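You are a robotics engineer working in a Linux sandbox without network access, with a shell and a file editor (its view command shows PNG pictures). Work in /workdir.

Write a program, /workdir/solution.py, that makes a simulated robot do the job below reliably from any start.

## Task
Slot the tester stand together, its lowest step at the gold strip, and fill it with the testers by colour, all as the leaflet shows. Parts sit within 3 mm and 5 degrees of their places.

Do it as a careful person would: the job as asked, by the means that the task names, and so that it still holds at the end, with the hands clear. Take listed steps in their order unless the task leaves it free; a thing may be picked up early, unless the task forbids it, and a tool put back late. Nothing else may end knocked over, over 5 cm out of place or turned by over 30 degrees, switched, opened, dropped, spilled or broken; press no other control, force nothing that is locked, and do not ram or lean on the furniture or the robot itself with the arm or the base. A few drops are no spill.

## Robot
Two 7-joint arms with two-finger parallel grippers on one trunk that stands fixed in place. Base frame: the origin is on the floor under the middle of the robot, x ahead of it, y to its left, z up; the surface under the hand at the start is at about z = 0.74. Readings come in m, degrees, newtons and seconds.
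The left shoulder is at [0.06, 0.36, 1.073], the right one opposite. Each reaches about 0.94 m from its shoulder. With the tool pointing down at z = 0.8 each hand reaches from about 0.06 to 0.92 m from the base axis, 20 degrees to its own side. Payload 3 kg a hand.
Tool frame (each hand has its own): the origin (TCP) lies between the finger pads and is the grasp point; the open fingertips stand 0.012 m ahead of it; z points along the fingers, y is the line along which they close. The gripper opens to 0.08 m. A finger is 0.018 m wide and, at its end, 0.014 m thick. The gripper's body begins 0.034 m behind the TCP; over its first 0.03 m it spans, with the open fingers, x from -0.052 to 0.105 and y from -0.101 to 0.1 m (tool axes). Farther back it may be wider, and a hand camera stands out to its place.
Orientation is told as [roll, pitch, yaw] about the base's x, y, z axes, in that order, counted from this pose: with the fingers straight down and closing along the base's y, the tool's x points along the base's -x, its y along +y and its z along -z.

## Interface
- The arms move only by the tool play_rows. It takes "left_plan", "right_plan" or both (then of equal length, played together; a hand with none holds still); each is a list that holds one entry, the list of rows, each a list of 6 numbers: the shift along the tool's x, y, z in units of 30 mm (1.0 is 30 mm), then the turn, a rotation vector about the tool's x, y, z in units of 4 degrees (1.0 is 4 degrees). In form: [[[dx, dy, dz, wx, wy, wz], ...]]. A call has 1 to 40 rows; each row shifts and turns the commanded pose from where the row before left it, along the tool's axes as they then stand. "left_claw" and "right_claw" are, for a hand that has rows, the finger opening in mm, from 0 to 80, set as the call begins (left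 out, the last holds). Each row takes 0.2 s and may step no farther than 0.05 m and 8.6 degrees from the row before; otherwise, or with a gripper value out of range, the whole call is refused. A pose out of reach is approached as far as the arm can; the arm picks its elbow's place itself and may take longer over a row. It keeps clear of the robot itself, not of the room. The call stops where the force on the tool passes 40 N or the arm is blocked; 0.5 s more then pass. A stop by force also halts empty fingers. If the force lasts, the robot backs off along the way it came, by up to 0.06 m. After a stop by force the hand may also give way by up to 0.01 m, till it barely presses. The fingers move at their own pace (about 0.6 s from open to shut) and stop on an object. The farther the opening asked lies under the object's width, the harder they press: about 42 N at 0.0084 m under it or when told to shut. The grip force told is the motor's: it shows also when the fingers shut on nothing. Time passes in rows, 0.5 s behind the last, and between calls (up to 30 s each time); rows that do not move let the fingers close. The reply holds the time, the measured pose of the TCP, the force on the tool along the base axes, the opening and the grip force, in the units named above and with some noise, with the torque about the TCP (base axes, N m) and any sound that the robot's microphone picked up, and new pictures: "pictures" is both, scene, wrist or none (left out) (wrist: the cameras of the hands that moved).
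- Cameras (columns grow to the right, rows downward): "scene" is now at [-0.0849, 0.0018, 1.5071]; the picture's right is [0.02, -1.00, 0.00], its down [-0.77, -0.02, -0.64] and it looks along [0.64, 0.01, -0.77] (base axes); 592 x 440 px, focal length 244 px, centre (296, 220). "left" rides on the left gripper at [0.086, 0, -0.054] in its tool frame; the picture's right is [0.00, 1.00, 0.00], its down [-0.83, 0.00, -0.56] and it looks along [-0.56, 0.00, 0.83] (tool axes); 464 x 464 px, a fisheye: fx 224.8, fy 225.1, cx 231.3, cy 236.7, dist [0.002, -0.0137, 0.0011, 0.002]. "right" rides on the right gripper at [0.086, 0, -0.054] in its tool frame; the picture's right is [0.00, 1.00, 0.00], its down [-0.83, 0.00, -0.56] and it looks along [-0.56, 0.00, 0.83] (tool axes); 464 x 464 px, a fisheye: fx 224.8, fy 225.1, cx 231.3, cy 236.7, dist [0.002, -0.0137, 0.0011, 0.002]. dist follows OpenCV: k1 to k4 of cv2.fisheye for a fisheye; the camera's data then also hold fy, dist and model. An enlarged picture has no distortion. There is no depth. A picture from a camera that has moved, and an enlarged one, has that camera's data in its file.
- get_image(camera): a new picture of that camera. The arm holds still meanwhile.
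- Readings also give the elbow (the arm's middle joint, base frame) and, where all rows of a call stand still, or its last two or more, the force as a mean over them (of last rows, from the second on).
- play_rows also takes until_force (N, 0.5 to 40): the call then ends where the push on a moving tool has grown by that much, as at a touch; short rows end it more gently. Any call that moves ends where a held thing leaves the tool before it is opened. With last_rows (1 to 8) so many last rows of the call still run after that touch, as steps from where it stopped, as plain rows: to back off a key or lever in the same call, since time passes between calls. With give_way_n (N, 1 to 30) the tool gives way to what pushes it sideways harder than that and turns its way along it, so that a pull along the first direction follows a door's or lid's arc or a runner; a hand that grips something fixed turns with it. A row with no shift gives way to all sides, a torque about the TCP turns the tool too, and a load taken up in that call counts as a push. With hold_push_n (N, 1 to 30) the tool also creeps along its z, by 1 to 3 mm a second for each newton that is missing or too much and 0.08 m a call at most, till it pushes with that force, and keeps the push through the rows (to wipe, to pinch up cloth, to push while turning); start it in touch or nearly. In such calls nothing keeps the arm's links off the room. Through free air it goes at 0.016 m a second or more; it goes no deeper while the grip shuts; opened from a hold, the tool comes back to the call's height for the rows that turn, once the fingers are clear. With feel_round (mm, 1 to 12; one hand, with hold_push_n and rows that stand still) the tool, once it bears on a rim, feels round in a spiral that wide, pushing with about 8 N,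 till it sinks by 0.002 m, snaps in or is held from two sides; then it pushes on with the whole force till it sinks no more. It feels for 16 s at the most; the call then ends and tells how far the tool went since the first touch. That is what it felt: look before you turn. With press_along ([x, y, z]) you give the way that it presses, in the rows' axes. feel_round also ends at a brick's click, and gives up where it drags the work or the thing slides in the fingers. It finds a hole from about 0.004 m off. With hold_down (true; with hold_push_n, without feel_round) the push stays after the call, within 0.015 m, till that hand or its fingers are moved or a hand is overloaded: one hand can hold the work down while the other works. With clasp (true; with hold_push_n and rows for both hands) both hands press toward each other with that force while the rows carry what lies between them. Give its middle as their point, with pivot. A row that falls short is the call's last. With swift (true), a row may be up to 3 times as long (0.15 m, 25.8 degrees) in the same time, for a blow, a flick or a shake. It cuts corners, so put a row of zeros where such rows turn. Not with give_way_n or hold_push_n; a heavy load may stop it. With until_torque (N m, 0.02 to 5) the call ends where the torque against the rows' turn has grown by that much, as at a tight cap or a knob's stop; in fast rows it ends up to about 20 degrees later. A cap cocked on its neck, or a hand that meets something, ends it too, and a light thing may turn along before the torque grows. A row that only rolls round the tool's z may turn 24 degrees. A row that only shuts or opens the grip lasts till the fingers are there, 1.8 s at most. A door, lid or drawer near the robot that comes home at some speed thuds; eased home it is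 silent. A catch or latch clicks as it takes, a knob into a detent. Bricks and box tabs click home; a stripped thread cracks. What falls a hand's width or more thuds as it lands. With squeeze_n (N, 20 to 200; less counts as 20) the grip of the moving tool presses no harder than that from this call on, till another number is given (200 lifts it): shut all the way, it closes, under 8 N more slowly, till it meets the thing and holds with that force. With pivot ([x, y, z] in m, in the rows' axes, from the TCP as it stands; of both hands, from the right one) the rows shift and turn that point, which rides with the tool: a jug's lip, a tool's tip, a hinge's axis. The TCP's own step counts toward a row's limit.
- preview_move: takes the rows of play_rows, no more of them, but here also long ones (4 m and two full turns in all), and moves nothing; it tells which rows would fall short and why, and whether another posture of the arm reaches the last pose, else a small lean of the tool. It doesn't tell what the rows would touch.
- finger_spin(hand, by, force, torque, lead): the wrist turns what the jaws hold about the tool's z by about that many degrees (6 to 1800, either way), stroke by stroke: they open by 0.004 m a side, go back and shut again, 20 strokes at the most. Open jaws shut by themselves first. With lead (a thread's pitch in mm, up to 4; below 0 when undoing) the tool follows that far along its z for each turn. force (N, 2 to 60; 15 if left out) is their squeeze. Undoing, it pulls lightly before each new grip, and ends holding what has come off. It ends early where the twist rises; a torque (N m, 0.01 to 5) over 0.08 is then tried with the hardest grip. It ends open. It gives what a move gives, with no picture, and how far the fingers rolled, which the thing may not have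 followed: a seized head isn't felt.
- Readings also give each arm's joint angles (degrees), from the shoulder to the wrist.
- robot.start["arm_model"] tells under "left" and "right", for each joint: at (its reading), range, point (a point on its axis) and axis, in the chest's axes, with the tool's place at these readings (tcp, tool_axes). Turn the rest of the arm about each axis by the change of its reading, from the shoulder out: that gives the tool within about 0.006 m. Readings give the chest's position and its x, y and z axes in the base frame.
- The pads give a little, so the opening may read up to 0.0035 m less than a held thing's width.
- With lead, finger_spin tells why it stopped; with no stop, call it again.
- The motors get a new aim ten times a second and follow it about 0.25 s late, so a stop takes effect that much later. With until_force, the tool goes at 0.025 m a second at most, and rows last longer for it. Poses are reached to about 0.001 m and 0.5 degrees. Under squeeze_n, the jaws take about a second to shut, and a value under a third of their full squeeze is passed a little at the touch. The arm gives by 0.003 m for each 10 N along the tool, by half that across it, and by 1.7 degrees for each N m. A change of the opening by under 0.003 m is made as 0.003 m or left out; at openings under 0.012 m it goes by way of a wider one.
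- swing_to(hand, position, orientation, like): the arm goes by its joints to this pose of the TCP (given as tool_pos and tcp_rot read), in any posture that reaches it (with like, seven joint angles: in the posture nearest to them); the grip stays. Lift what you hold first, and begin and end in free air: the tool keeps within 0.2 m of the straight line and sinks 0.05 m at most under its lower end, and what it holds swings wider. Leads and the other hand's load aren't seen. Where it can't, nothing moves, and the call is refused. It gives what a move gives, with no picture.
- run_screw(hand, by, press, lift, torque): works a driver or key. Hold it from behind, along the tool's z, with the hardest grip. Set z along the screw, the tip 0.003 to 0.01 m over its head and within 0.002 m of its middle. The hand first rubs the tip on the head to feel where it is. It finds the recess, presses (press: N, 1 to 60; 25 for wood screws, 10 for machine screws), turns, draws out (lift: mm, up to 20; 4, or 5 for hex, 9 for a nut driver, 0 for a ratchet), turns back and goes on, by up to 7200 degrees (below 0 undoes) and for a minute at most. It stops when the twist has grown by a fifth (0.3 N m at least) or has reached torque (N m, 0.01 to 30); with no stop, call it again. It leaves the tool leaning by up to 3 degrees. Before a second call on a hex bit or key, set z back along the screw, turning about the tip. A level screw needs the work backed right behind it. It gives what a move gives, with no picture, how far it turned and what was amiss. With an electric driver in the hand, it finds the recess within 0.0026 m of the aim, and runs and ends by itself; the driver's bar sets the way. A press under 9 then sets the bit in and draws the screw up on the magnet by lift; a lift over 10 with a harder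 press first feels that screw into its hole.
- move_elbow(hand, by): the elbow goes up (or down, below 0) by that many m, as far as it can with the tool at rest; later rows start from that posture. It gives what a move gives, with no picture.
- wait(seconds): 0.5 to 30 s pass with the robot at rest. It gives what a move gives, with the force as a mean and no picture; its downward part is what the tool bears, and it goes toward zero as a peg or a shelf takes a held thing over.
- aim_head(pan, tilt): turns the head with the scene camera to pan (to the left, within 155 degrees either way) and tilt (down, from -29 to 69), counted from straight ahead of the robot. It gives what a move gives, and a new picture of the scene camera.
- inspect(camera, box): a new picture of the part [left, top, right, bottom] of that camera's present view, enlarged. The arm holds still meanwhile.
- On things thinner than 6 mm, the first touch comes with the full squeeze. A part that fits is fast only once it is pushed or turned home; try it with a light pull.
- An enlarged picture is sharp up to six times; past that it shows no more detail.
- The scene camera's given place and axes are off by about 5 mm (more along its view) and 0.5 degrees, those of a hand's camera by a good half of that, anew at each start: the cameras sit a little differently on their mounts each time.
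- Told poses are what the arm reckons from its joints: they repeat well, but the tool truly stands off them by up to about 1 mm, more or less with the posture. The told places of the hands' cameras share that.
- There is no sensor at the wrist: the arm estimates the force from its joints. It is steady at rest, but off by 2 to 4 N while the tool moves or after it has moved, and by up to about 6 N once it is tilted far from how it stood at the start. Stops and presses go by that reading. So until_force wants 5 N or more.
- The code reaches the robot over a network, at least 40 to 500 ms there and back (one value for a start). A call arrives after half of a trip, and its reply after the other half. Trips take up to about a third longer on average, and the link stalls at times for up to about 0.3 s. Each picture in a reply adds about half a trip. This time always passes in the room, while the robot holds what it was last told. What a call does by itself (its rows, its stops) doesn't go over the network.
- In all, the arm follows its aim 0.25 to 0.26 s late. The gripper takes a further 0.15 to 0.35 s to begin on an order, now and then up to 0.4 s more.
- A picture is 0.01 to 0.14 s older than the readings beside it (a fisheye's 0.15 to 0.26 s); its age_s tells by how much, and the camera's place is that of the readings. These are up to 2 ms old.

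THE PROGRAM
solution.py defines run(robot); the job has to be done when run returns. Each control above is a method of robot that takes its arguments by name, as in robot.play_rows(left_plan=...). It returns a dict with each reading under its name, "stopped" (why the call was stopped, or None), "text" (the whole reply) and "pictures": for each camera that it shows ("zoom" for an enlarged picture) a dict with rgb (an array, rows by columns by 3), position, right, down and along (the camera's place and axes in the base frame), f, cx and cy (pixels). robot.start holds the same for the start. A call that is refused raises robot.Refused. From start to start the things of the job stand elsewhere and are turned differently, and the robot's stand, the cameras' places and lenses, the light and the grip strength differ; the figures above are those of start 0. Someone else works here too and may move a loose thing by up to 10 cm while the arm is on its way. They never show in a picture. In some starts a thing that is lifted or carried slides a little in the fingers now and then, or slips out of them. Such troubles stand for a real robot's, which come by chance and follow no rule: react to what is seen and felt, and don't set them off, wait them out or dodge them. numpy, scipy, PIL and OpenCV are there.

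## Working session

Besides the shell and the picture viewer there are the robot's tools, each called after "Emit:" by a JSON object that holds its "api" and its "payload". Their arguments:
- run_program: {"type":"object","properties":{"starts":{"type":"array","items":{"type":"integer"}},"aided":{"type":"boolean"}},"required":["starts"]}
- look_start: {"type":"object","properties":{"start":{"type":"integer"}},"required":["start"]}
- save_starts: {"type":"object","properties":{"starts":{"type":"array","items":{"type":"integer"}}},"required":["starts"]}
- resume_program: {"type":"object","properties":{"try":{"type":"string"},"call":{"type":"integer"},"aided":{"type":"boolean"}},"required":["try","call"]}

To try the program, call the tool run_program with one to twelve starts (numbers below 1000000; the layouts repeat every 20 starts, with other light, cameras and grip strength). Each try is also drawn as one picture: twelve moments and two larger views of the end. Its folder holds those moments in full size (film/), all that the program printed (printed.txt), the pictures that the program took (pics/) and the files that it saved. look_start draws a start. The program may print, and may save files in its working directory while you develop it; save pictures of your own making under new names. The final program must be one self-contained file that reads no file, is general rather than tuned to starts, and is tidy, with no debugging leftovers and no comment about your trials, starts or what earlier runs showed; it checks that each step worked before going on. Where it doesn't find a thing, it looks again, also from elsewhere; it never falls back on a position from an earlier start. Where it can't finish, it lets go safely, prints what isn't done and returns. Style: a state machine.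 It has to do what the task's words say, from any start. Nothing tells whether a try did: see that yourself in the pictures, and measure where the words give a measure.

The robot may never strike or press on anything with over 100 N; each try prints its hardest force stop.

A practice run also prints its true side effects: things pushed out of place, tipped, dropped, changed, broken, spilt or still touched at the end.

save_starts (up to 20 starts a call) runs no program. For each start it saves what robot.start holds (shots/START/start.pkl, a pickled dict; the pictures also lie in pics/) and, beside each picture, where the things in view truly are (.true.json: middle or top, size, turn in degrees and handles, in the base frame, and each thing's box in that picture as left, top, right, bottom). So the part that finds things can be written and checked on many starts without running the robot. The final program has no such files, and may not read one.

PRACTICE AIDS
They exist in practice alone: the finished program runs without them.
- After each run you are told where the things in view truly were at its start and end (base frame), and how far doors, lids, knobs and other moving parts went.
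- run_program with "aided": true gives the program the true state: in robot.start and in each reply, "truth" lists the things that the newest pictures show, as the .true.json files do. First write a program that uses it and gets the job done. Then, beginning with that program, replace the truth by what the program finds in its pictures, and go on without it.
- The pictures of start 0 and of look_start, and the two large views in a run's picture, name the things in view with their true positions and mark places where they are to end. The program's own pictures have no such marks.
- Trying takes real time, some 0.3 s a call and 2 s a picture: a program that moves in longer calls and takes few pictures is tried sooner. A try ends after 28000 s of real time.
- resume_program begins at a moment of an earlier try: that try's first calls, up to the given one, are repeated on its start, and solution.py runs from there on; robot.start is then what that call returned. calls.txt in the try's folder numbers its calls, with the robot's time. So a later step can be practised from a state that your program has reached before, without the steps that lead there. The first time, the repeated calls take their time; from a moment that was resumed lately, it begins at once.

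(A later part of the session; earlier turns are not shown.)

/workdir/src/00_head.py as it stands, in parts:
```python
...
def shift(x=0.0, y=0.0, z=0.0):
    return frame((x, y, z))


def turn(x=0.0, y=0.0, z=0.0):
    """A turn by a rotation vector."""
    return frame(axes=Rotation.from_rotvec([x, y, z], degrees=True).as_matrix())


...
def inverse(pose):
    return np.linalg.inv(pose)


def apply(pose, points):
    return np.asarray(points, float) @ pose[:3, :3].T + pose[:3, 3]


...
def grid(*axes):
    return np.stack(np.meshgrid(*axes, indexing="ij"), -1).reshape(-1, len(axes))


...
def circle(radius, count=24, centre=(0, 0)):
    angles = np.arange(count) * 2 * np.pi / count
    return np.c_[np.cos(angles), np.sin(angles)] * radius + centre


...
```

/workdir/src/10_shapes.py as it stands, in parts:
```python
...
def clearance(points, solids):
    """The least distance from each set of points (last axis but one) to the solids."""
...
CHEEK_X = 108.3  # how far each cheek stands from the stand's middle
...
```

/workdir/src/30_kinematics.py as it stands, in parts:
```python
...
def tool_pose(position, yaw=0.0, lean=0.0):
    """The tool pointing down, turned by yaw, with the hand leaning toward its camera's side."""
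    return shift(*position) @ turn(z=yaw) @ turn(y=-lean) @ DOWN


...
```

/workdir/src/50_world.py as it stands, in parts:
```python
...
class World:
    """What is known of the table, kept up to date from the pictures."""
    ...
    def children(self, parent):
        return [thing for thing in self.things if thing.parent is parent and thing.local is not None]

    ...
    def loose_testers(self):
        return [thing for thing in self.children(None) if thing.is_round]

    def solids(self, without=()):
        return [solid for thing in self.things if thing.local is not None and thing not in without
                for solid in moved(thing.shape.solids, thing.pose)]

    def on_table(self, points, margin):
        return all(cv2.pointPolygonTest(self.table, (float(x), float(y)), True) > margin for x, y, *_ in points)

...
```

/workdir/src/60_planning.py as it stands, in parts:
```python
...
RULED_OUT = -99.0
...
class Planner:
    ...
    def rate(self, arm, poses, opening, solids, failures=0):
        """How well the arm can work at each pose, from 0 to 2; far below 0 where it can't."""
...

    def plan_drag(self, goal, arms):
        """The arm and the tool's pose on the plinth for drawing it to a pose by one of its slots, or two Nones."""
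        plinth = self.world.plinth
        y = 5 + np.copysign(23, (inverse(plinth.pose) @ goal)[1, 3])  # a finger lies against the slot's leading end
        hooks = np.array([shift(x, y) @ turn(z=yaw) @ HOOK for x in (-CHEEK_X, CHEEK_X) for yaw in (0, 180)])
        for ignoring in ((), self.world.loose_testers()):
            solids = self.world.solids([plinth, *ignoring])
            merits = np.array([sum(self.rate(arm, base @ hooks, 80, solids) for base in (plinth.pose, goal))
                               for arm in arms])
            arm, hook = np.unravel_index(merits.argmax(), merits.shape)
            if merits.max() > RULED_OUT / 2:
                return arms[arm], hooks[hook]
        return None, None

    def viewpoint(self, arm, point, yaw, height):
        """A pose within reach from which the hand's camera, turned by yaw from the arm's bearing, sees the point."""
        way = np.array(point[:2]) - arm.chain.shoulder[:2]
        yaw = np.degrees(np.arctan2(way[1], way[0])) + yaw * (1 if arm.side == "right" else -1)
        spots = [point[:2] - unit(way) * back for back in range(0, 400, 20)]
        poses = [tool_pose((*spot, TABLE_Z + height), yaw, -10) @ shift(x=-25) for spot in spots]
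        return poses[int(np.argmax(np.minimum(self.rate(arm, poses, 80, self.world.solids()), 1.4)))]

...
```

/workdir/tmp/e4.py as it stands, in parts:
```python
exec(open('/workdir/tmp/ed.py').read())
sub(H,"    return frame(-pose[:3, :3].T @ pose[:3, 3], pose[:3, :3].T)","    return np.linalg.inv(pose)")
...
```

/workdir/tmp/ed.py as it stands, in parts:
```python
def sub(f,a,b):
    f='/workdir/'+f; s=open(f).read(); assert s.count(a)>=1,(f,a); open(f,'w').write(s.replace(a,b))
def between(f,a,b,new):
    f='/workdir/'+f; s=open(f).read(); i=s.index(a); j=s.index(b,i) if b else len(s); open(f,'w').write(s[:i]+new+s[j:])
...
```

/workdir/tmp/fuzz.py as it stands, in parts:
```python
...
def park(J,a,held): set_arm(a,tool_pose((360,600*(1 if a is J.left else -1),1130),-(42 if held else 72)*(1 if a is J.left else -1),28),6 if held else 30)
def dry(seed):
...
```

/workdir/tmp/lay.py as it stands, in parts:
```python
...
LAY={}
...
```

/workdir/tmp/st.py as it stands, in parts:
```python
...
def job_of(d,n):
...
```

View /workdir/runs/046_start327/film.png

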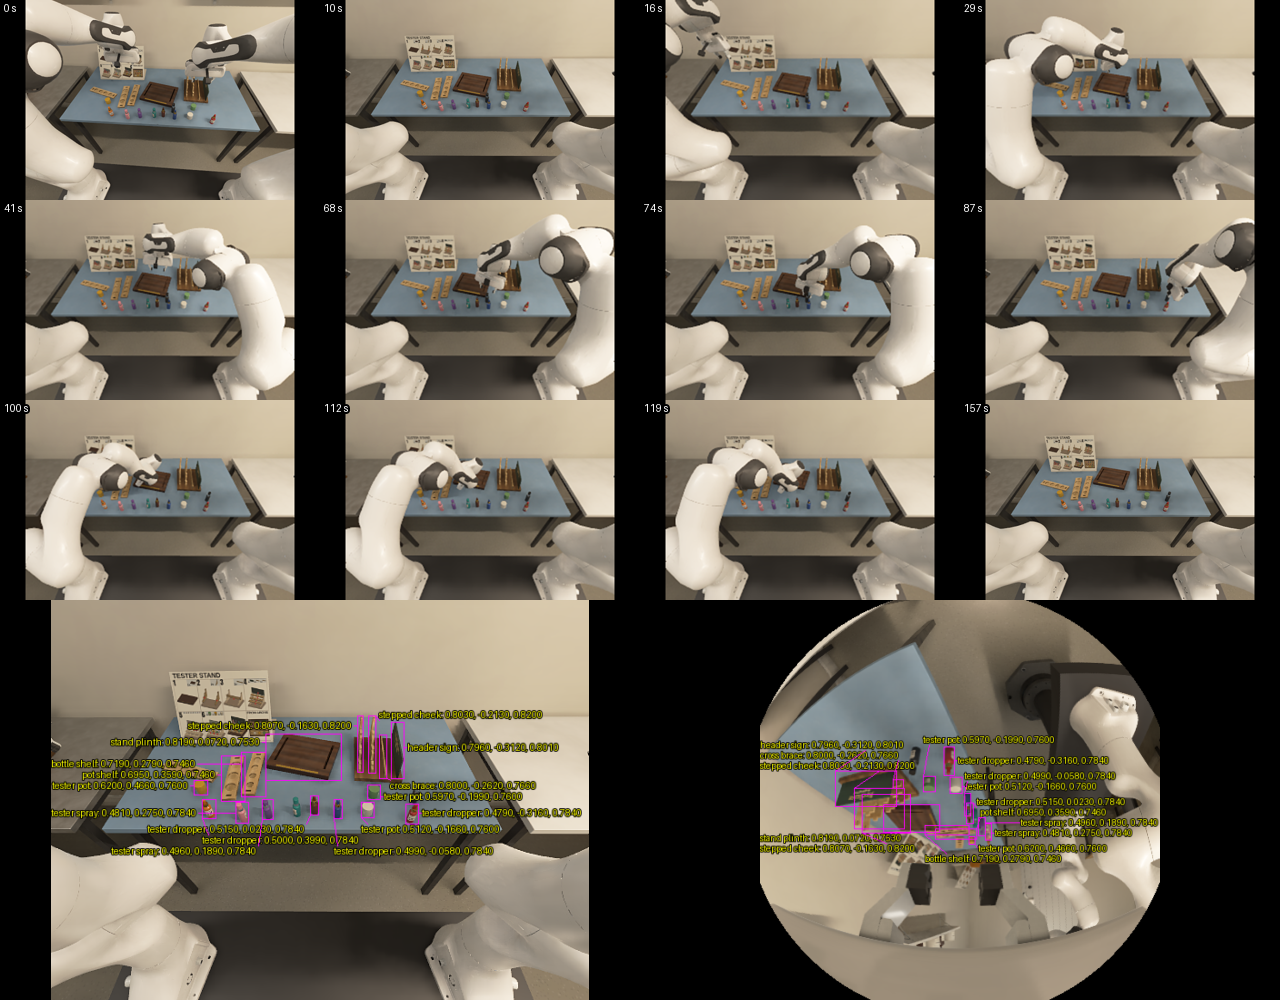

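```bash
cd /workdir && cat tmp/lay.py | head -20; cat > tmp/fuzz2.py <<'EOF'
# the plinth or the rack moved by 90 mm in 8 directions; parts only
exec(open('/workdir/tmp/fuzz.py').read().split("if sys.argv[0]")[0])
_w=World.waiting
def make(seed):
    s,name,k=seed//100,('plinth','rack')[seed//10%10],seed%10
    J,P=job_of(*LAY[s]); W=J.world; t=P[name]
    t.local=shift(*circle(90,8)[k])@t.local
    ok=clearance(apply(t.pose,t.shape.skin),W.solids([t]+W.children(t)))>3 and W.on_table(apply(t.pose,t.shape.skin)[::9],0)
    if not ok: return None
    for a in J.arms: park(J,a,False)
    return J,P,s,W.table[:,0].min()
_make=make
for s in map(int,sys.argv[2:]):
  for n in map(int,sys.argv[1]):
    for k in range(8):
        seed=s*100+n*10+k; m=_make(seed)
        if m: make=lambda seed:m; dry(seed)
EOF
(timeout 570 python3 tmp/fuzz2.py 01 7 1 6 10 > tmp/f2_a.txt 2>&1 & timeout 570 python3 tmp/fuzz2.py 01 9 12 13 16 > tmp/f2_b.txt 2>&1; wait); cat tmp/f2_a.txt tmp/f2_b.txt | sed 's/ heaR.*gre[LR][0-9]* / … /; s/\(? \)\+/? /g; s/\(NODRAG \)\+/NODRAG /g' | cut -c1-220
```

```text
exec(open('/workdir/tmp/st.py').read())
import os
np.set_printoptions(precision=0,suppress=True,linewidth=220)
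LAY={}
for d in sorted(glob.glob('/workdir/runs/02[2-4]_start*')):
    fs=sorted(glob.glob(d+'/job_*.pkl'))
    if fs and int(fs[0][-7:-4])<60: LAY[int(d.split('start')[1])%20]=(os.path.basename(d),int(fs[0][-7:-4]))
if __name__=='__main__' and len(sys.argv)==1:
  import matplotlib; matplotlib.use('Agg')
Traceback (most recent call last):
  File "/workdir/tmp/fuzz2.py", line 16, in <module>
    seed=s*100+n*10+k; m=_make(seed)
                         ~~~~~^^^^^^
  File "/workdir/tmp/fuzz2.py", line 6, in make
    J,P=job_of(*LAY[s]); W=J.world; t=P[name]
                ~~~^^^
KeyError: 7
OK   900 L9 x0 388 plinth [899.  91.] -180 rack [ 723. -150.] ASIDE(oraL[495. 325.]) ASIDE(whiR[ 545. -350.]) DRAG[-180.    0.] lefL rigL2 holdr croL1 potL midL topL …  18s
OK   910 L9 x0 388 plinth [809.  91.] -180 rack [ 813. -150.] ASIDE(yelL[445. 600.]) ASIDE(whiL[495. 300.]) ASIDE(oraR[ 595. -150.]) DRAG[-240.  -20.] lefR4 rigR4 holdr HO croR HO potL midL topL …  21s
OK   915 L9 x0 388 plinth [809.  91.] -180 rack [ 660. -214.] ASIDE(oraL[570. -50.]) ASIDE(teaL[495. 325.]) ASIDE(broL[420. 575.]) DRAG[-80.  40.] lefL rigL2 holdr croL1 potL midL topL …  22s
OK   916 L9 x0 388 plinth [809.  91.] -180 rack [ 723. -240.] ASIDE(oraL[570. -75.]) ASIDE(teaL[495. 325.]) ASIDE(broL[420. 575.]) DRAG[-80.  40.] lefL3 rigR4 holdr HO croR HO potL midL topL …  24s
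OK   917 L9 x0 388 plinth [809.  91.] -180 rack [ 787. -214.] ASIDE(yelL[445. 600.]) ASIDE(whiL[495. 300.]) ASIDE(oraR[ 570. -250.]) ASIDE(purL[420. 500.]) DRAG[-200.  -80.] lefR4 rigR4 holdr HO croR HO potL midL topL … 
OK   1200 L12 x0 384 plinth [801. -55.] -94 rack [ 726. -320.] DRAG[-80.   0.] lefR rigR1 holdr HO croR HO potL midL HO topR1 HO …  12s
OK   1210 L12 x0 384 plinth [711. -55.] -94 rack [ 816. -320.] lefR rigR1 holdr HO croR HO potL midL topL1 …  9s
OK   1217 L12 x0 384 plinth [711. -55.] -94 rack [ 790. -383.] lefR rigR1 holdr HO croR HO potL midL topL1 …  9s
OK   1307 L13 x0 384 plinth [ 774. -139.] -81 rack [ 713. -396.] DRAG[-80.  40.] lefR rigR1 holdr HO croR HO potL midL topL1 …  12s
OK   1310 L13 x0 384 plinth [710. -75.] -81 rack [ 803. -396.] DRAG[-20.   0.] lefR rigR1 holdr HO croR HO potL midL topL1 …  12s
OK   1315 L13 x0 384 plinth [710. -75.] -81 rack [ 649. -459.] DRAG[-20.   0.] lefR rigR1 holdr HO croR HO potL midL topL1 …  12s
OK   1316 L13 x0 384 plinth [710. -75.] -81 rack [ 713. -486.] DRAG[-20.   0.] lefR rigR1 holdr HO croR HO potL midL topL1 …  12s
OK   1317 L13 x0 384 plinth [710. -75.] -81 rack [ 776. -459.] DRAG[-20.   0.] lefR rigR1 holdr HO croR HO potL midL topL1 …  12s
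OK   1600 L16 x0 400 plinth [858.  38.] -180 rack [ 701. -196.] ASIDE(purR[ 645. -450.]) ASIDE(pinL[445. 200.]) ASIDE(oraL[495. 575.]) DRAG[-160.    0.] lefL rigR4 holdr croL1 potL midL topL …  32s
OK   1610 L16 x0 400 plinth [768.  38.] -180 rack [ 791. -196.] ASIDE(oraR[ 570. -175.]) ASIDE(purR[ 570. -275.]) ASIDE(pinL[495. 575.]) ASIDE(blaR[ 645. -450.]) DRAG[-180.    0.] lefR4 rigR4 holdr HO croR HO potL midL t
OK   1617 L16 x0 400 plinth [768.  38.] -180 rack [ 764. -259.] ASIDE(oraL[445. 175.]) ASIDE(purR[ 645. -450.]) ASIDE(pinL[495. 575.]) ASIDE(blaR[ 470. -475.]) DRAG[-140.  -60.] lefR1 rigR4 holdr HO croR HO potL midL top
```

```bash
cd /workdir && python3 - <<'EOF'
exec(open('/workdir/tmp/ed.py').read())
sub('tmp/lay.py',"sorted(glob.glob('/workdir/runs/02[2-4]_start*'))","sorted(glob.glob('/workdir/runs/02[2-4]_start*')+glob.glob('/workdir/runs/04[26]_start*'))")
sub('tmp/fuzz2.py',"_make=make\n","_make=make\nWorld.unseated=lambda self:[t for t in self.parts+self.testers[:4] if t.parent is not self.plinth]\n")
between(P,"    def plan_drag(self","    def viewpoint(",'''    def plan_drag(self, goal, arms):
        """The arm and the tool's pose on the plinth for drawing it to a pose by one of its slots, or two Nones."""
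        plinth = self.world.plinth
        ahead = np.copysign(1, (inverse(plinth.pose) @ goal)[1, 3])  # a finger lies against the slot's leading end
        for ignoring, tilt in product(((), self.world.loose_testers()), HOOK_TILTS):
            hooks = np.array([shift(x, 5 + 63 * ahead) @ turn(x=-ahead * tilt) @ shift(y=-40 * ahead) @ turn(z=yaw) @ HOOK
                              for x in (-CHEEK_X, CHEEK_X) for yaw in (0, 180)])
            solids = self.world.solids([plinth, *ignoring])
            merits = np.array([sum(self.rate(arm, base @ hooks, 80, solids) for base in (plinth.pose, goal))
                               for arm in arms])
            arm, hook = np.unravel_index(merits.argmax(), merits.shape)
            if merits.max() > RULED_OUT / 2:
                return arms[arm], hooks[hook]
        return None, None

''')
EOF
sed -n 1,12p src/60_planning.py; grep -n "def plan_drag" -A16 src/60_planning.py; python3 - <<'EOF'
exec(''.join(open(f).read() for f in ['/workdir/src/00_head.py','/workdir/src/10_shapes.py','/workdir/src/30_kinematics.py']))
HOOK = tool_pose((1.7, 0, -4.7), 0, -35) @ shift(9, 0, -12)
np.set_printoptions(precision=1,suppress=True)
print(HOOK, apply(HOOK,grid([-9,9],[40,54.5],[12])))
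EOF
```

```text
# ---------------------------------------------------------------------------------------------------
# Planning: which arm, which grip, which way
# ---------------------------------------------------------------------------------------------------

LEAST_ROOM = 5.0    # degrees to a joint's end
LEAST_GAP = 3.0     # between the hand and what it must not touch; less for a thing that is hard to get at
RULED_OUT = -99.0
HOOK = tool_pose((1.7, 0, -4.7), 0, -35) @ shift(9, 0, -12)  # the open fingertips with their edges in a slot
SEAT_TURNS = {0: 0.0, 12: 0.15, -12: 0.15, 24: 0.4, -24: 0.4}  # a tester goes in with the camera toward the gold strip


207:    def plan_drag(self, goal, arms):
208-        """The arm and the tool's pose on the plinth for drawing it to a pose by one of its slots, or two Nones."""
209-        plinth = self.world.plinth
210-        ahead = np.copysign(1, (inverse(plinth.pose) @ goal)[1, 3])  # a finger lies against the slot's leading end
211-        for ignoring, tilt in product(((), self.world.loose_testers()), HOOK_TILTS):
212-            hooks = np.array([shift(x, 5 + 63 * ahead) @ turn(x=-ahead * tilt) @ shift(y=-40 * ahead) @ turn(z=yaw) @ HOOK
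213-                              for x in (-CHEEK_X, CHEEK_X) for yaw in (0, 180)])
214-            solids = self.world.solids([plinth, *ignoring])
215-            merits = np.array([sum(self.rate(arm, base @ hooks, 80, solids) for base in (plinth.pose, goal))
216-                               for arm in arms])
217-            arm, hook = np.unravel_index(merits.argmax(), merits.shape)
218-            if merits.max() > RULED_OUT / 2:
219-                return arms[arm], hooks[hook]
220-        return None, None
221-
222-    def viewpoint(self, arm, point, yaw, height):
223-        """A pose within reach from which the hand's camera, turned by yaw from the arm's bearing, sees the point."""
[[-0.8  0.  -0.6  1.2]
 [ 0.   1.   0.   0. ]
 [ 0.6  0.  -0.8 10.3]
 [ 0.   0.   0.   1. ]] [[  1.7  40.   -4.7]
 [  1.7  54.5  -4.7]
 [-13.   40.    5.6]
 [-13.   54.5   5.6]]
```

```bash
cd /workdir; ls; cat dev/build.sh; wc -l src/*.py; grep -n "HOOK" src/*.py
```

```text
dev
pics
runs
shots
solution.py
src
start0
tmp
#!/bin/bash
# usage: build.sh [extra dev files...]
cd /workdir; cat src/*.py "$@" > solution.py; python3 -c "import ast;ast.parse(open('solution.py').read())" && wc -l solution.py
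   100 src/00_head.py
   237 src/10_shapes.py
   243 src/20_vision.py
   176 src/25_finding.py
    93 src/30_kinematics.py
   135 src/40_arms.py
   390 src/50_world.py
   278 src/60_planning.py
   471 src/70_job.py
  2123 total
src/60_planning.py:9:HOOK = tool_pose((1.7, 0, -4.7), 0, -35) @ shift(9, 0, -12)  # the open fingertips with their edges in a slot
src/60_planning.py:211:        for ignoring, tilt in product(((), self.world.loose_testers()), HOOK_TILTS):
src/60_planning.py:212:            hooks = np.array([shift(x, 5 + 63 * ahead) @ turn(x=-ahead * tilt) @ shift(y=-40 * ahead) @ turn(z=yaw) @ HOOK
```

```bash
cd /workdir; cat src/60_planning.py
```

```text
# ---------------------------------------------------------------------------------------------------
# Planning: which arm, which grip, which way
# ---------------------------------------------------------------------------------------------------

LEAST_ROOM = 5.0    # degrees to a joint's end
LEAST_GAP = 3.0     # between the hand and what it must not touch; less for a thing that is hard to get at
RULED_OUT = -99.0
HOOK = tool_pose((1.7, 0, -4.7), 0, -35) @ shift(9, 0, -12)  # the open fingertips with their edges in a slot
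SEAT_TURNS = {0: 0.0, 12: 0.15, -12: 0.15, 24: 0.4, -24: 0.4}  # a tester goes in with the camera toward the gold strip


def spread(points, poses):
    return points @ poses[:, :3, :3].transpose(0, 2, 1) + poses[:, None, :3, 3]


@dataclass
class Plan:
    """One thing's way: the arm takes it, turned by turn, with the grip, and sets it at the goal."""
    thing: Thing
    arm: Arm
    grip: Grip
    turn: float
    goal: np.ndarray = None  # on the plinth if seating, else in the base frame
    seating: bool = False

    @property
    def pick(self):
        return self.thing.pose @ turn(z=self.turn) @ self.grip.tool

    def likeness(self, arm, grip, yaw):
        """0 for another arm, 1 for the same arm, 2 if it also takes the thing in the same way."""
        return (arm is self.arm) * (1 + (grip is self.grip and abs(yaw - self.turn) < 40))


class Planner:
    def __init__(self, world, arms):
        self.world, self.arms = world, arms

    def room(self, arm, poses):
        """The joints' room at each pose and on the way down to it, and the postures there."""
        poses = np.array(poses)
        joints, room = arm.chain.solve(np.concatenate([poses, raised(poses, 120)]))
        return room.reshape(2, -1).min(0), joints[:len(poses)]

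    def rate(self, arm, poses, opening, solids, failures=0):
        """How well the arm can work at each pose, from 0 to 2; far below 0 where it can't."""
        room, joints = self.room(arm, poses)
        merits, reached = np.full(len(room), RULED_OUT), room > LEAST_ROOM
        if reached.any():
            solids = solids + [other.chain.upper_arm for other in self.arms if other is not arm]
            skins = spread(hand_skin(opening), np.array(poses)[reached])
            gaps = np.minimum(clearance(skins, solids), arm.chain.limb_gaps(joints[reached], solids))
            across = np.maximum(-np.array(poses)[reached, 1, 3] * np.sign(arm.chain.shoulder[1]) - 80, 0)
            merit = np.minimum(room[reached], 30) / 30 + np.minimum(gaps, 15) / 15 - across / 250
            clear = (gaps > max(0, LEAST_GAP - failures / 2)) & (skins[..., 2].min(1) > TABLE_Z)
            merits[reached] = np.where(clear, merit, RULED_OUT)
        return merits

    def seat_goals(self, thing):
        """The poses on the plinth in which a thing may be seated, with their costs."""
        if thing.is_round:
            return [(thing.seat @ turn(z=90 + yaw), cost) for yaw, cost in SEAT_TURNS.items()]
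        return [(thing.seat @ turn(z=yaw), yaw / 600) for yaw in thing.turns]

    def plan(self, thing, arms, goals, seating=False, ignoring=()):
        """The best plan that brings a thing to one of the goals, or None."""
        solids = self.world.solids([thing, thing.parent, *ignoring, *self.world.held()])
        base = self.world.plinth.pose if seating else np.eye(4)
        best, best_merit = None, RULED_OUT / 2
        for arm in arms:
            for grip in [grip for grip in thing.grips if grip.lying == thing.is_lying]:
                picks = thing.picks(grip)
                takes = self.rate(arm, picks, grip.opening, solids, thing.failures)
                takes -= [angle_between(arm.aim, pick) / 500 for pick in picks]
                takes -= [sum(bad.likeness(arm, grip, yaw) for bad in thing.bad_plans) * 0.3 for yaw in thing.turns]
                puts = np.zeros(1)
                if goals and takes.max() > RULED_OUT / 2:
                    puts = self.rate(arm, [base @ goal @ grip.tool for goal, _ in goals], grip.release, solids)
                    puts -= [cost for _, cost in goals]
                merit = takes.max() + puts.max() - grip.cost - distance(arm.aim, picks[0]) / 3000
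                if merit > best_merit:
                    goal = goals[puts.argmax()][0] if goals else None
                    best, best_merit = Plan(thing, arm, grip, thing.turns[takes.argmax()], goal, seating), merit
        return best

    def plan_seating(self, thing, arms, ignoring=()):
        if thing.is_lying and not thing.is_round:  # first a cheek is stood on the table, and a brace changes hands
            return self.plan(thing, arms, self.spare_goals(thing) if thing.shape is CHEEK else [], ignoring=ignoring)
        return self.plan(thing, arms, self.seat_goals(thing), True, ignoring)

    def plan_held(self, thing, goals, seating):
        """The best way to set a thing at one of the goals as it sits in the fingers, or None."""
        arm, grip = thing.parent, thing.grip
        base = self.world.plinth.pose if seating else np.eye(4)
        poses = [base @ goal @ inverse(thing.local) for goal, _ in goals]
        merits = self.rate(arm, poses, grip.release, self.world.solids(self.world.held())) - [cost for _, cost in goals]
        return Plan(thing, arm, grip, 0, goals[merits.argmax()][0], seating) if merits.max() > RULED_OUT / 2 else None

    def is_clear(self, plan):
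        solids = self.world.solids([plan.thing, plan.thing.parent])
        return self.rate(plan.arm, [plan.pick], plan.grip.opening, solids, plan.thing.failures)[0] > RULED_OUT

    def hand_space(self, plan):
        """Points on the hand where the plan takes its thing, and where it seats it."""
        poses = [plan.pick] + ([self.world.plinth.pose @ plan.goal @ plan.grip.tool] if plan.seating else [])
        return spread(hand_skin(plan.grip.opening), np.array(poses)).reshape(-1, 3)

    def seating_room(self, thing, arm, bases):
        """The joints' room for seating a thing with the arm, at each pose of the plinth."""
        goals, grips = [goal for goal, _ in self.seat_goals(thing)], thing.upright_grips
        if thing.is_round:
            goals, grips = goals[:1], grips[:1]
        elif thing.local is not None and thing.parent not in self.arms and not thing.is_lying:
            grips = [grip for grip in grips if self.room(arm, thing.picks(grip))[0].max() > LEAST_ROOM]
        if not grips:
            return np.full(len(bases), RULED_OUT)
        poses = [base @ goal @ grip.tool for base in bases for goal in goals for grip in grips]
        return self.room(arm, poses)[0].reshape(len(bases), -1).max(1)

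    def can_seat(self, thing, arm):
        """Whether the arm can work at the thing's seat, once no loose tester is in the way."""
        world, grips = self.world, thing.upright_grips
        poses = [world.plinth.pose @ goal @ grip.tool for goal, _ in self.seat_goals(thing) for grip in grips]
        solids = world.solids([thing, *world.loose_testers(), *world.held()])
        return self.rate(arm, poses, grips[0].release, solids).max() > RULED_OUT

    def spare_spots(self, thing, keep_clear):
        """Free places on the table from where the thing can be taken again later, with their costs."""
        world = self.world
        spots = grid(np.arange(320, 720, 25), np.arange(-600, 601, 25), (0,) if thing.is_round else (0, 90))
        spots = [shift(x, y, TABLE_Z) @ turn(z=yaw) for x, y, yaw in spots]
        width = 2 if thing.is_round and thing.is_lying else 1
        skins = spread(thing.shape.skin[::6] * (width, width, 0) + (0, 0, 15), np.array(spots))
        gaps = clearance(skins, world.solids([thing]))
        if len(keep_clear):
            gaps = np.minimum(gaps, cKDTree(keep_clear[:, :2]).query(skins[..., :2])[0].min(1))
        takers = [thing.parent] if thing is world.sign else [arm for arm in self.arms if self.can_seat(thing, arm)]
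        reach = [min(distance(spot, frame(arm.chain.shoulder)) for arm in takers or self.arms) for spot in spots]
        tried = [bad.goal for bad in thing.bad_plans if bad.goal is not None and not bad.seating]
        costs = np.maximum(np.array(reach) - 700, 0) / 50 - np.minimum(gaps, 70) / 40
        costs += [np.interp(distance(spot, thing.pose), (0, 60, 800), (2, 0, 1)) for spot in spots]
        costs += [sum(2 * (distance(spot, goal) < 100) for goal in tried) for spot in spots]
        margin = 20 if thing.is_round else 70
        free = [i for i in np.argsort(costs) if gaps[i] > 22 and world.on_table(skins[i, ::4], margin)]
        return [(spots[i], costs[i]) for i in free[:40]]

    def rests(self, thing):
        """The ways in which a thing can rest on the table, with their costs."""
        yaws = (0, 90, 180, 270) if thing.is_round else (0, 180)
        rests = [(shift(z=-thing.shape.skin[:, 2].min()) @ turn(z=yaw), 0) for yaw in yaws]
        if thing is self.world.brace:  # held by its edges, it can only be laid flat
            rests += [(shift(z=3) @ turn(z=yaw) @ turn(x=roll) @ shift(z=-20), 3) for yaw in yaws for roll in (90, -90)]
        if thing.fallen:  # one that can't be stood up yet is laid with its top toward the robot
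            rests += [(turn(z=yaw) @ thing.fallen.rest, 3) for yaw in (150, 180, 210)]
        if thing.parent in self.arms:  # as a last resort, it is set down as it hangs in the fingers
            hang = frame(axes=thing.pose[:3, :3])
            rests += [(raised(hang, -apply(hang, thing.shape.skin)[:, 2].min()), 12)]
        return rests

    def spare_goals(self, thing, keep_clear=()):
        """The poses in which a thing may be set down on the table, with their costs."""
        spots, rests = self.spare_spots(thing, keep_clear), self.rests(thing)
        goals = [(spot @ rest, spot_cost + rest_cost) for spot, spot_cost in spots for rest, rest_cost in rests]
        if thing.shape is CHEEK and goals:
            eases = self.retaking(thing, [goal for goal, _ in goals])
            goals = [(goal, cost - ease) for (goal, cost), ease in zip(goals, eases)]
        return goals

    def retaking(self, cheek, poses):
        """How well a cheek can be taken at each pose with a grip that serves for its seat."""
        solids, merits = self.world.solids([cheek, *self.world.held()]), [np.full(len(poses), -10.0)]
        for arm in self.arms:
            for grip in cheek.upright_grips:
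                if self.room(arm, [self.world.plinth.pose @ cheek.seat @ grip.tool])[0] > LEAST_ROOM:
                    merits.append(self.rate(arm, np.array(poses) @ grip.tool, grip.opening, solids) - grip.cost)
        return np.max(merits, 0)

    def plinth_way(self, goal, hook=None):
        """Points that the plinth covers on its way to a pose, with the hand that draws it by the hook."""
        start, points = self.world.plinth.pose, slab(-135, 135, -112, 112, -14, 15)
        poses = [shift(*(share * (goal - start)[:3, 3])) @ start for share in np.linspace(0, 1, 8)]
        if hook is not None:
            points = np.r_[points, apply(hook, hand_skin(80))]
        return spread(points, np.array(poses)).reshape(-1, 3)

    def workplace(self):
        """The nearest pose to which the plinth can be drawn so that all the seats are in reach; None if it is there."""
        world = self.world
        fixed = world.solids([world.plinth, *world.children(world.plinth), *world.testers])
        offsets = sorted(grid(np.arange(-300, 101, 20), np.arange(-160, 161, 20)), key=np.linalg.norm)
        bases = [shift(*offset) @ world.plinth.pose for offset in offsets]
        least = min(12.0, clearance(self.plinth_way(bases[0]), fixed) - 2)
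        bases = bases[:1] + [base for base in bases[1:] if world.on_table(apply(base, border(135, 112, 0)[::5]), 5)
                             and clearance(self.plinth_way(base), fixed) > least]
        best, best_room = None, RULED_OUT
        for batch in [bases[:1]] + [bases[k:k + 25] for k in range(1, len(bases), 25)]:
            rooms = np.min([np.max([self.seating_room(thing, arm, batch) for arm in self.arms], 0)
                            for thing in world.waiting()], 0)
            for base, room in zip(batch, rooms):
                if room > best_room + 1:
                    best, best_room = base, room
                if room > (LEAST_ROOM + 4 if base is bases[0] else LEAST_ROOM + 12):
                    return None if base is bases[0] else base
        return None if best is bases[0] else best

    def plan_drag(self, goal, arms):
        """The arm and the tool's pose on the plinth for drawing it to a pose by one of its slots, or two Nones."""
        plinth = self.world.plinth
        ahead = np.copysign(1, (inverse(plinth.pose) @ goal)[1, 3])  # a finger lies against the slot's leading end
        for ignoring, tilt in product(((), self.world.loose_testers()), HOOK_TILTS):
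            hooks = np.array([shift(x, 5 + 63 * ahead) @ turn(x=-ahead * tilt) @ shift(y=-40 * ahead) @ turn(z=yaw) @ HOOK
                              for x in (-CHEEK_X, CHEEK_X) for yaw in (0, 180)])
            solids = self.world.solids([plinth, *ignoring])
            merits = np.array([sum(self.rate(arm, base @ hooks, 80, solids) for base in (plinth.pose, goal))
                               for arm in arms])
            arm, hook = np.unravel_index(merits.argmax(), merits.shape)
            if merits.max() > RULED_OUT / 2:
                return arms[arm], hooks[hook]
        return None, None

    def viewpoint(self, arm, point, yaw, height):
        """A pose within reach from which the hand's camera, turned by yaw from the arm's bearing, sees the point."""
        way = np.array(point[:2]) - arm.chain.shoulder[:2]
        yaw = np.degrees(np.arctan2(way[1], way[0])) + yaw * (1 if arm.side == "right" else -1)
        spots = [point[:2] - unit(way) * back for back in range(0, 400, 20)]
        poses = [tool_pose((*spot, TABLE_Z + height), yaw, -10) @ shift(x=-25) for spot in spots]
        return poses[int(np.argmax(np.minimum(self.rate(arm, poses, 80, self.world.solids()), 1.4)))]

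    def route(self, arm, goal):
        """The lowest clear way over to the goal: the pose to rise to, and for each swing its poses and last posture."""
        held = self.world.children(arm)
        loads = [apply(thing.local, thing.shape.skin) for thing in held]
        skin = np.concatenate([hand_skin(round(arm.gap))[::3], *loads])
        solids = self.world.solids(held)
        for other in self.arms:
            if other is not arm:
                solids += other.solids
        shares = np.linspace(0, 1, 25)
        best, best_gap = None, -np.inf
        for stations in self.ways(arm, goal):
            joints = np.concatenate([a + shares[:, None] * (b - a) for (_, a), (_, b) in zip(stations, stations[1:])])
            tools = arm.chain.forward(joints)[0]
            skins = spread(skin, tools)
            gaps = np.minimum(clearance(skins, solids), skins[..., 2].min(1) - TABLE_Z)
            gaps = np.minimum(gaps, arm.chain.limb_gaps(joints, solids))
            gap = (gaps - np.interp(np.linspace(0, 1, len(gaps)), (0, 0.2, 0.8, 1), (18, 35, 35, 18))).min()
            if gap > best_gap:
                best, best_gap = (stations, joints, tools), gap
            if gap > 0:
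                break
        stations, joints, tools = best
        swings = []
        for first, (end, last) in zip(range(0, len(tools), 25), stations[1:]):
            leg = tools[first:first + 25, :3, 3]
            strays = np.linalg.norm(leg - leg[0] - shares[:, None] * (leg[-1] - leg[0]), axis=1).max() > 150
            if strays or leg[:, 2].min() < min(leg[0, 2], leg[-1, 2]) - 35:
                swings.append((tools[first + 3:first + 13:3], joints[first + 12]))
                first += 12
            swings.append(([*tools[first + 3:first - first % 25 + 24:3], end], last))
        return stations[0][0], swings

    def ways(self, arm, goal):
        """Ever higher ways to the goal, straight or by way of the arm's own side, as lists of (pose, posture)."""
        heights = np.arange(min(arm.aim[2, 3], goal[2, 3]) // 25 * 25, 1250, 25)
        columns = []
        for pose, guess in ((arm.aim, arm.joints), (goal, None)):
            poses = [raised(pose, max(0, height - pose[2, 3])) for height in heights]
            joints, room = arm.chain.solve(poses, guess)
            highest = np.maximum.accumulate(np.where(room > 2, np.arange(len(poses)), 0))
            columns.append([(poses[k], joints[k]) for k in highest])
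        for height, start, end in zip(heights, *columns):
            yield [start, end]
            if height > 1050:
                hub = frame((420, 0.5 * arm.chain.shoulder[1], height), end[0][:3, :3])
                joints, room = arm.chain.solve([hub], end[1])
                if room[0] > 2:
                    yield [start, (hub, joints[0]), end]
```

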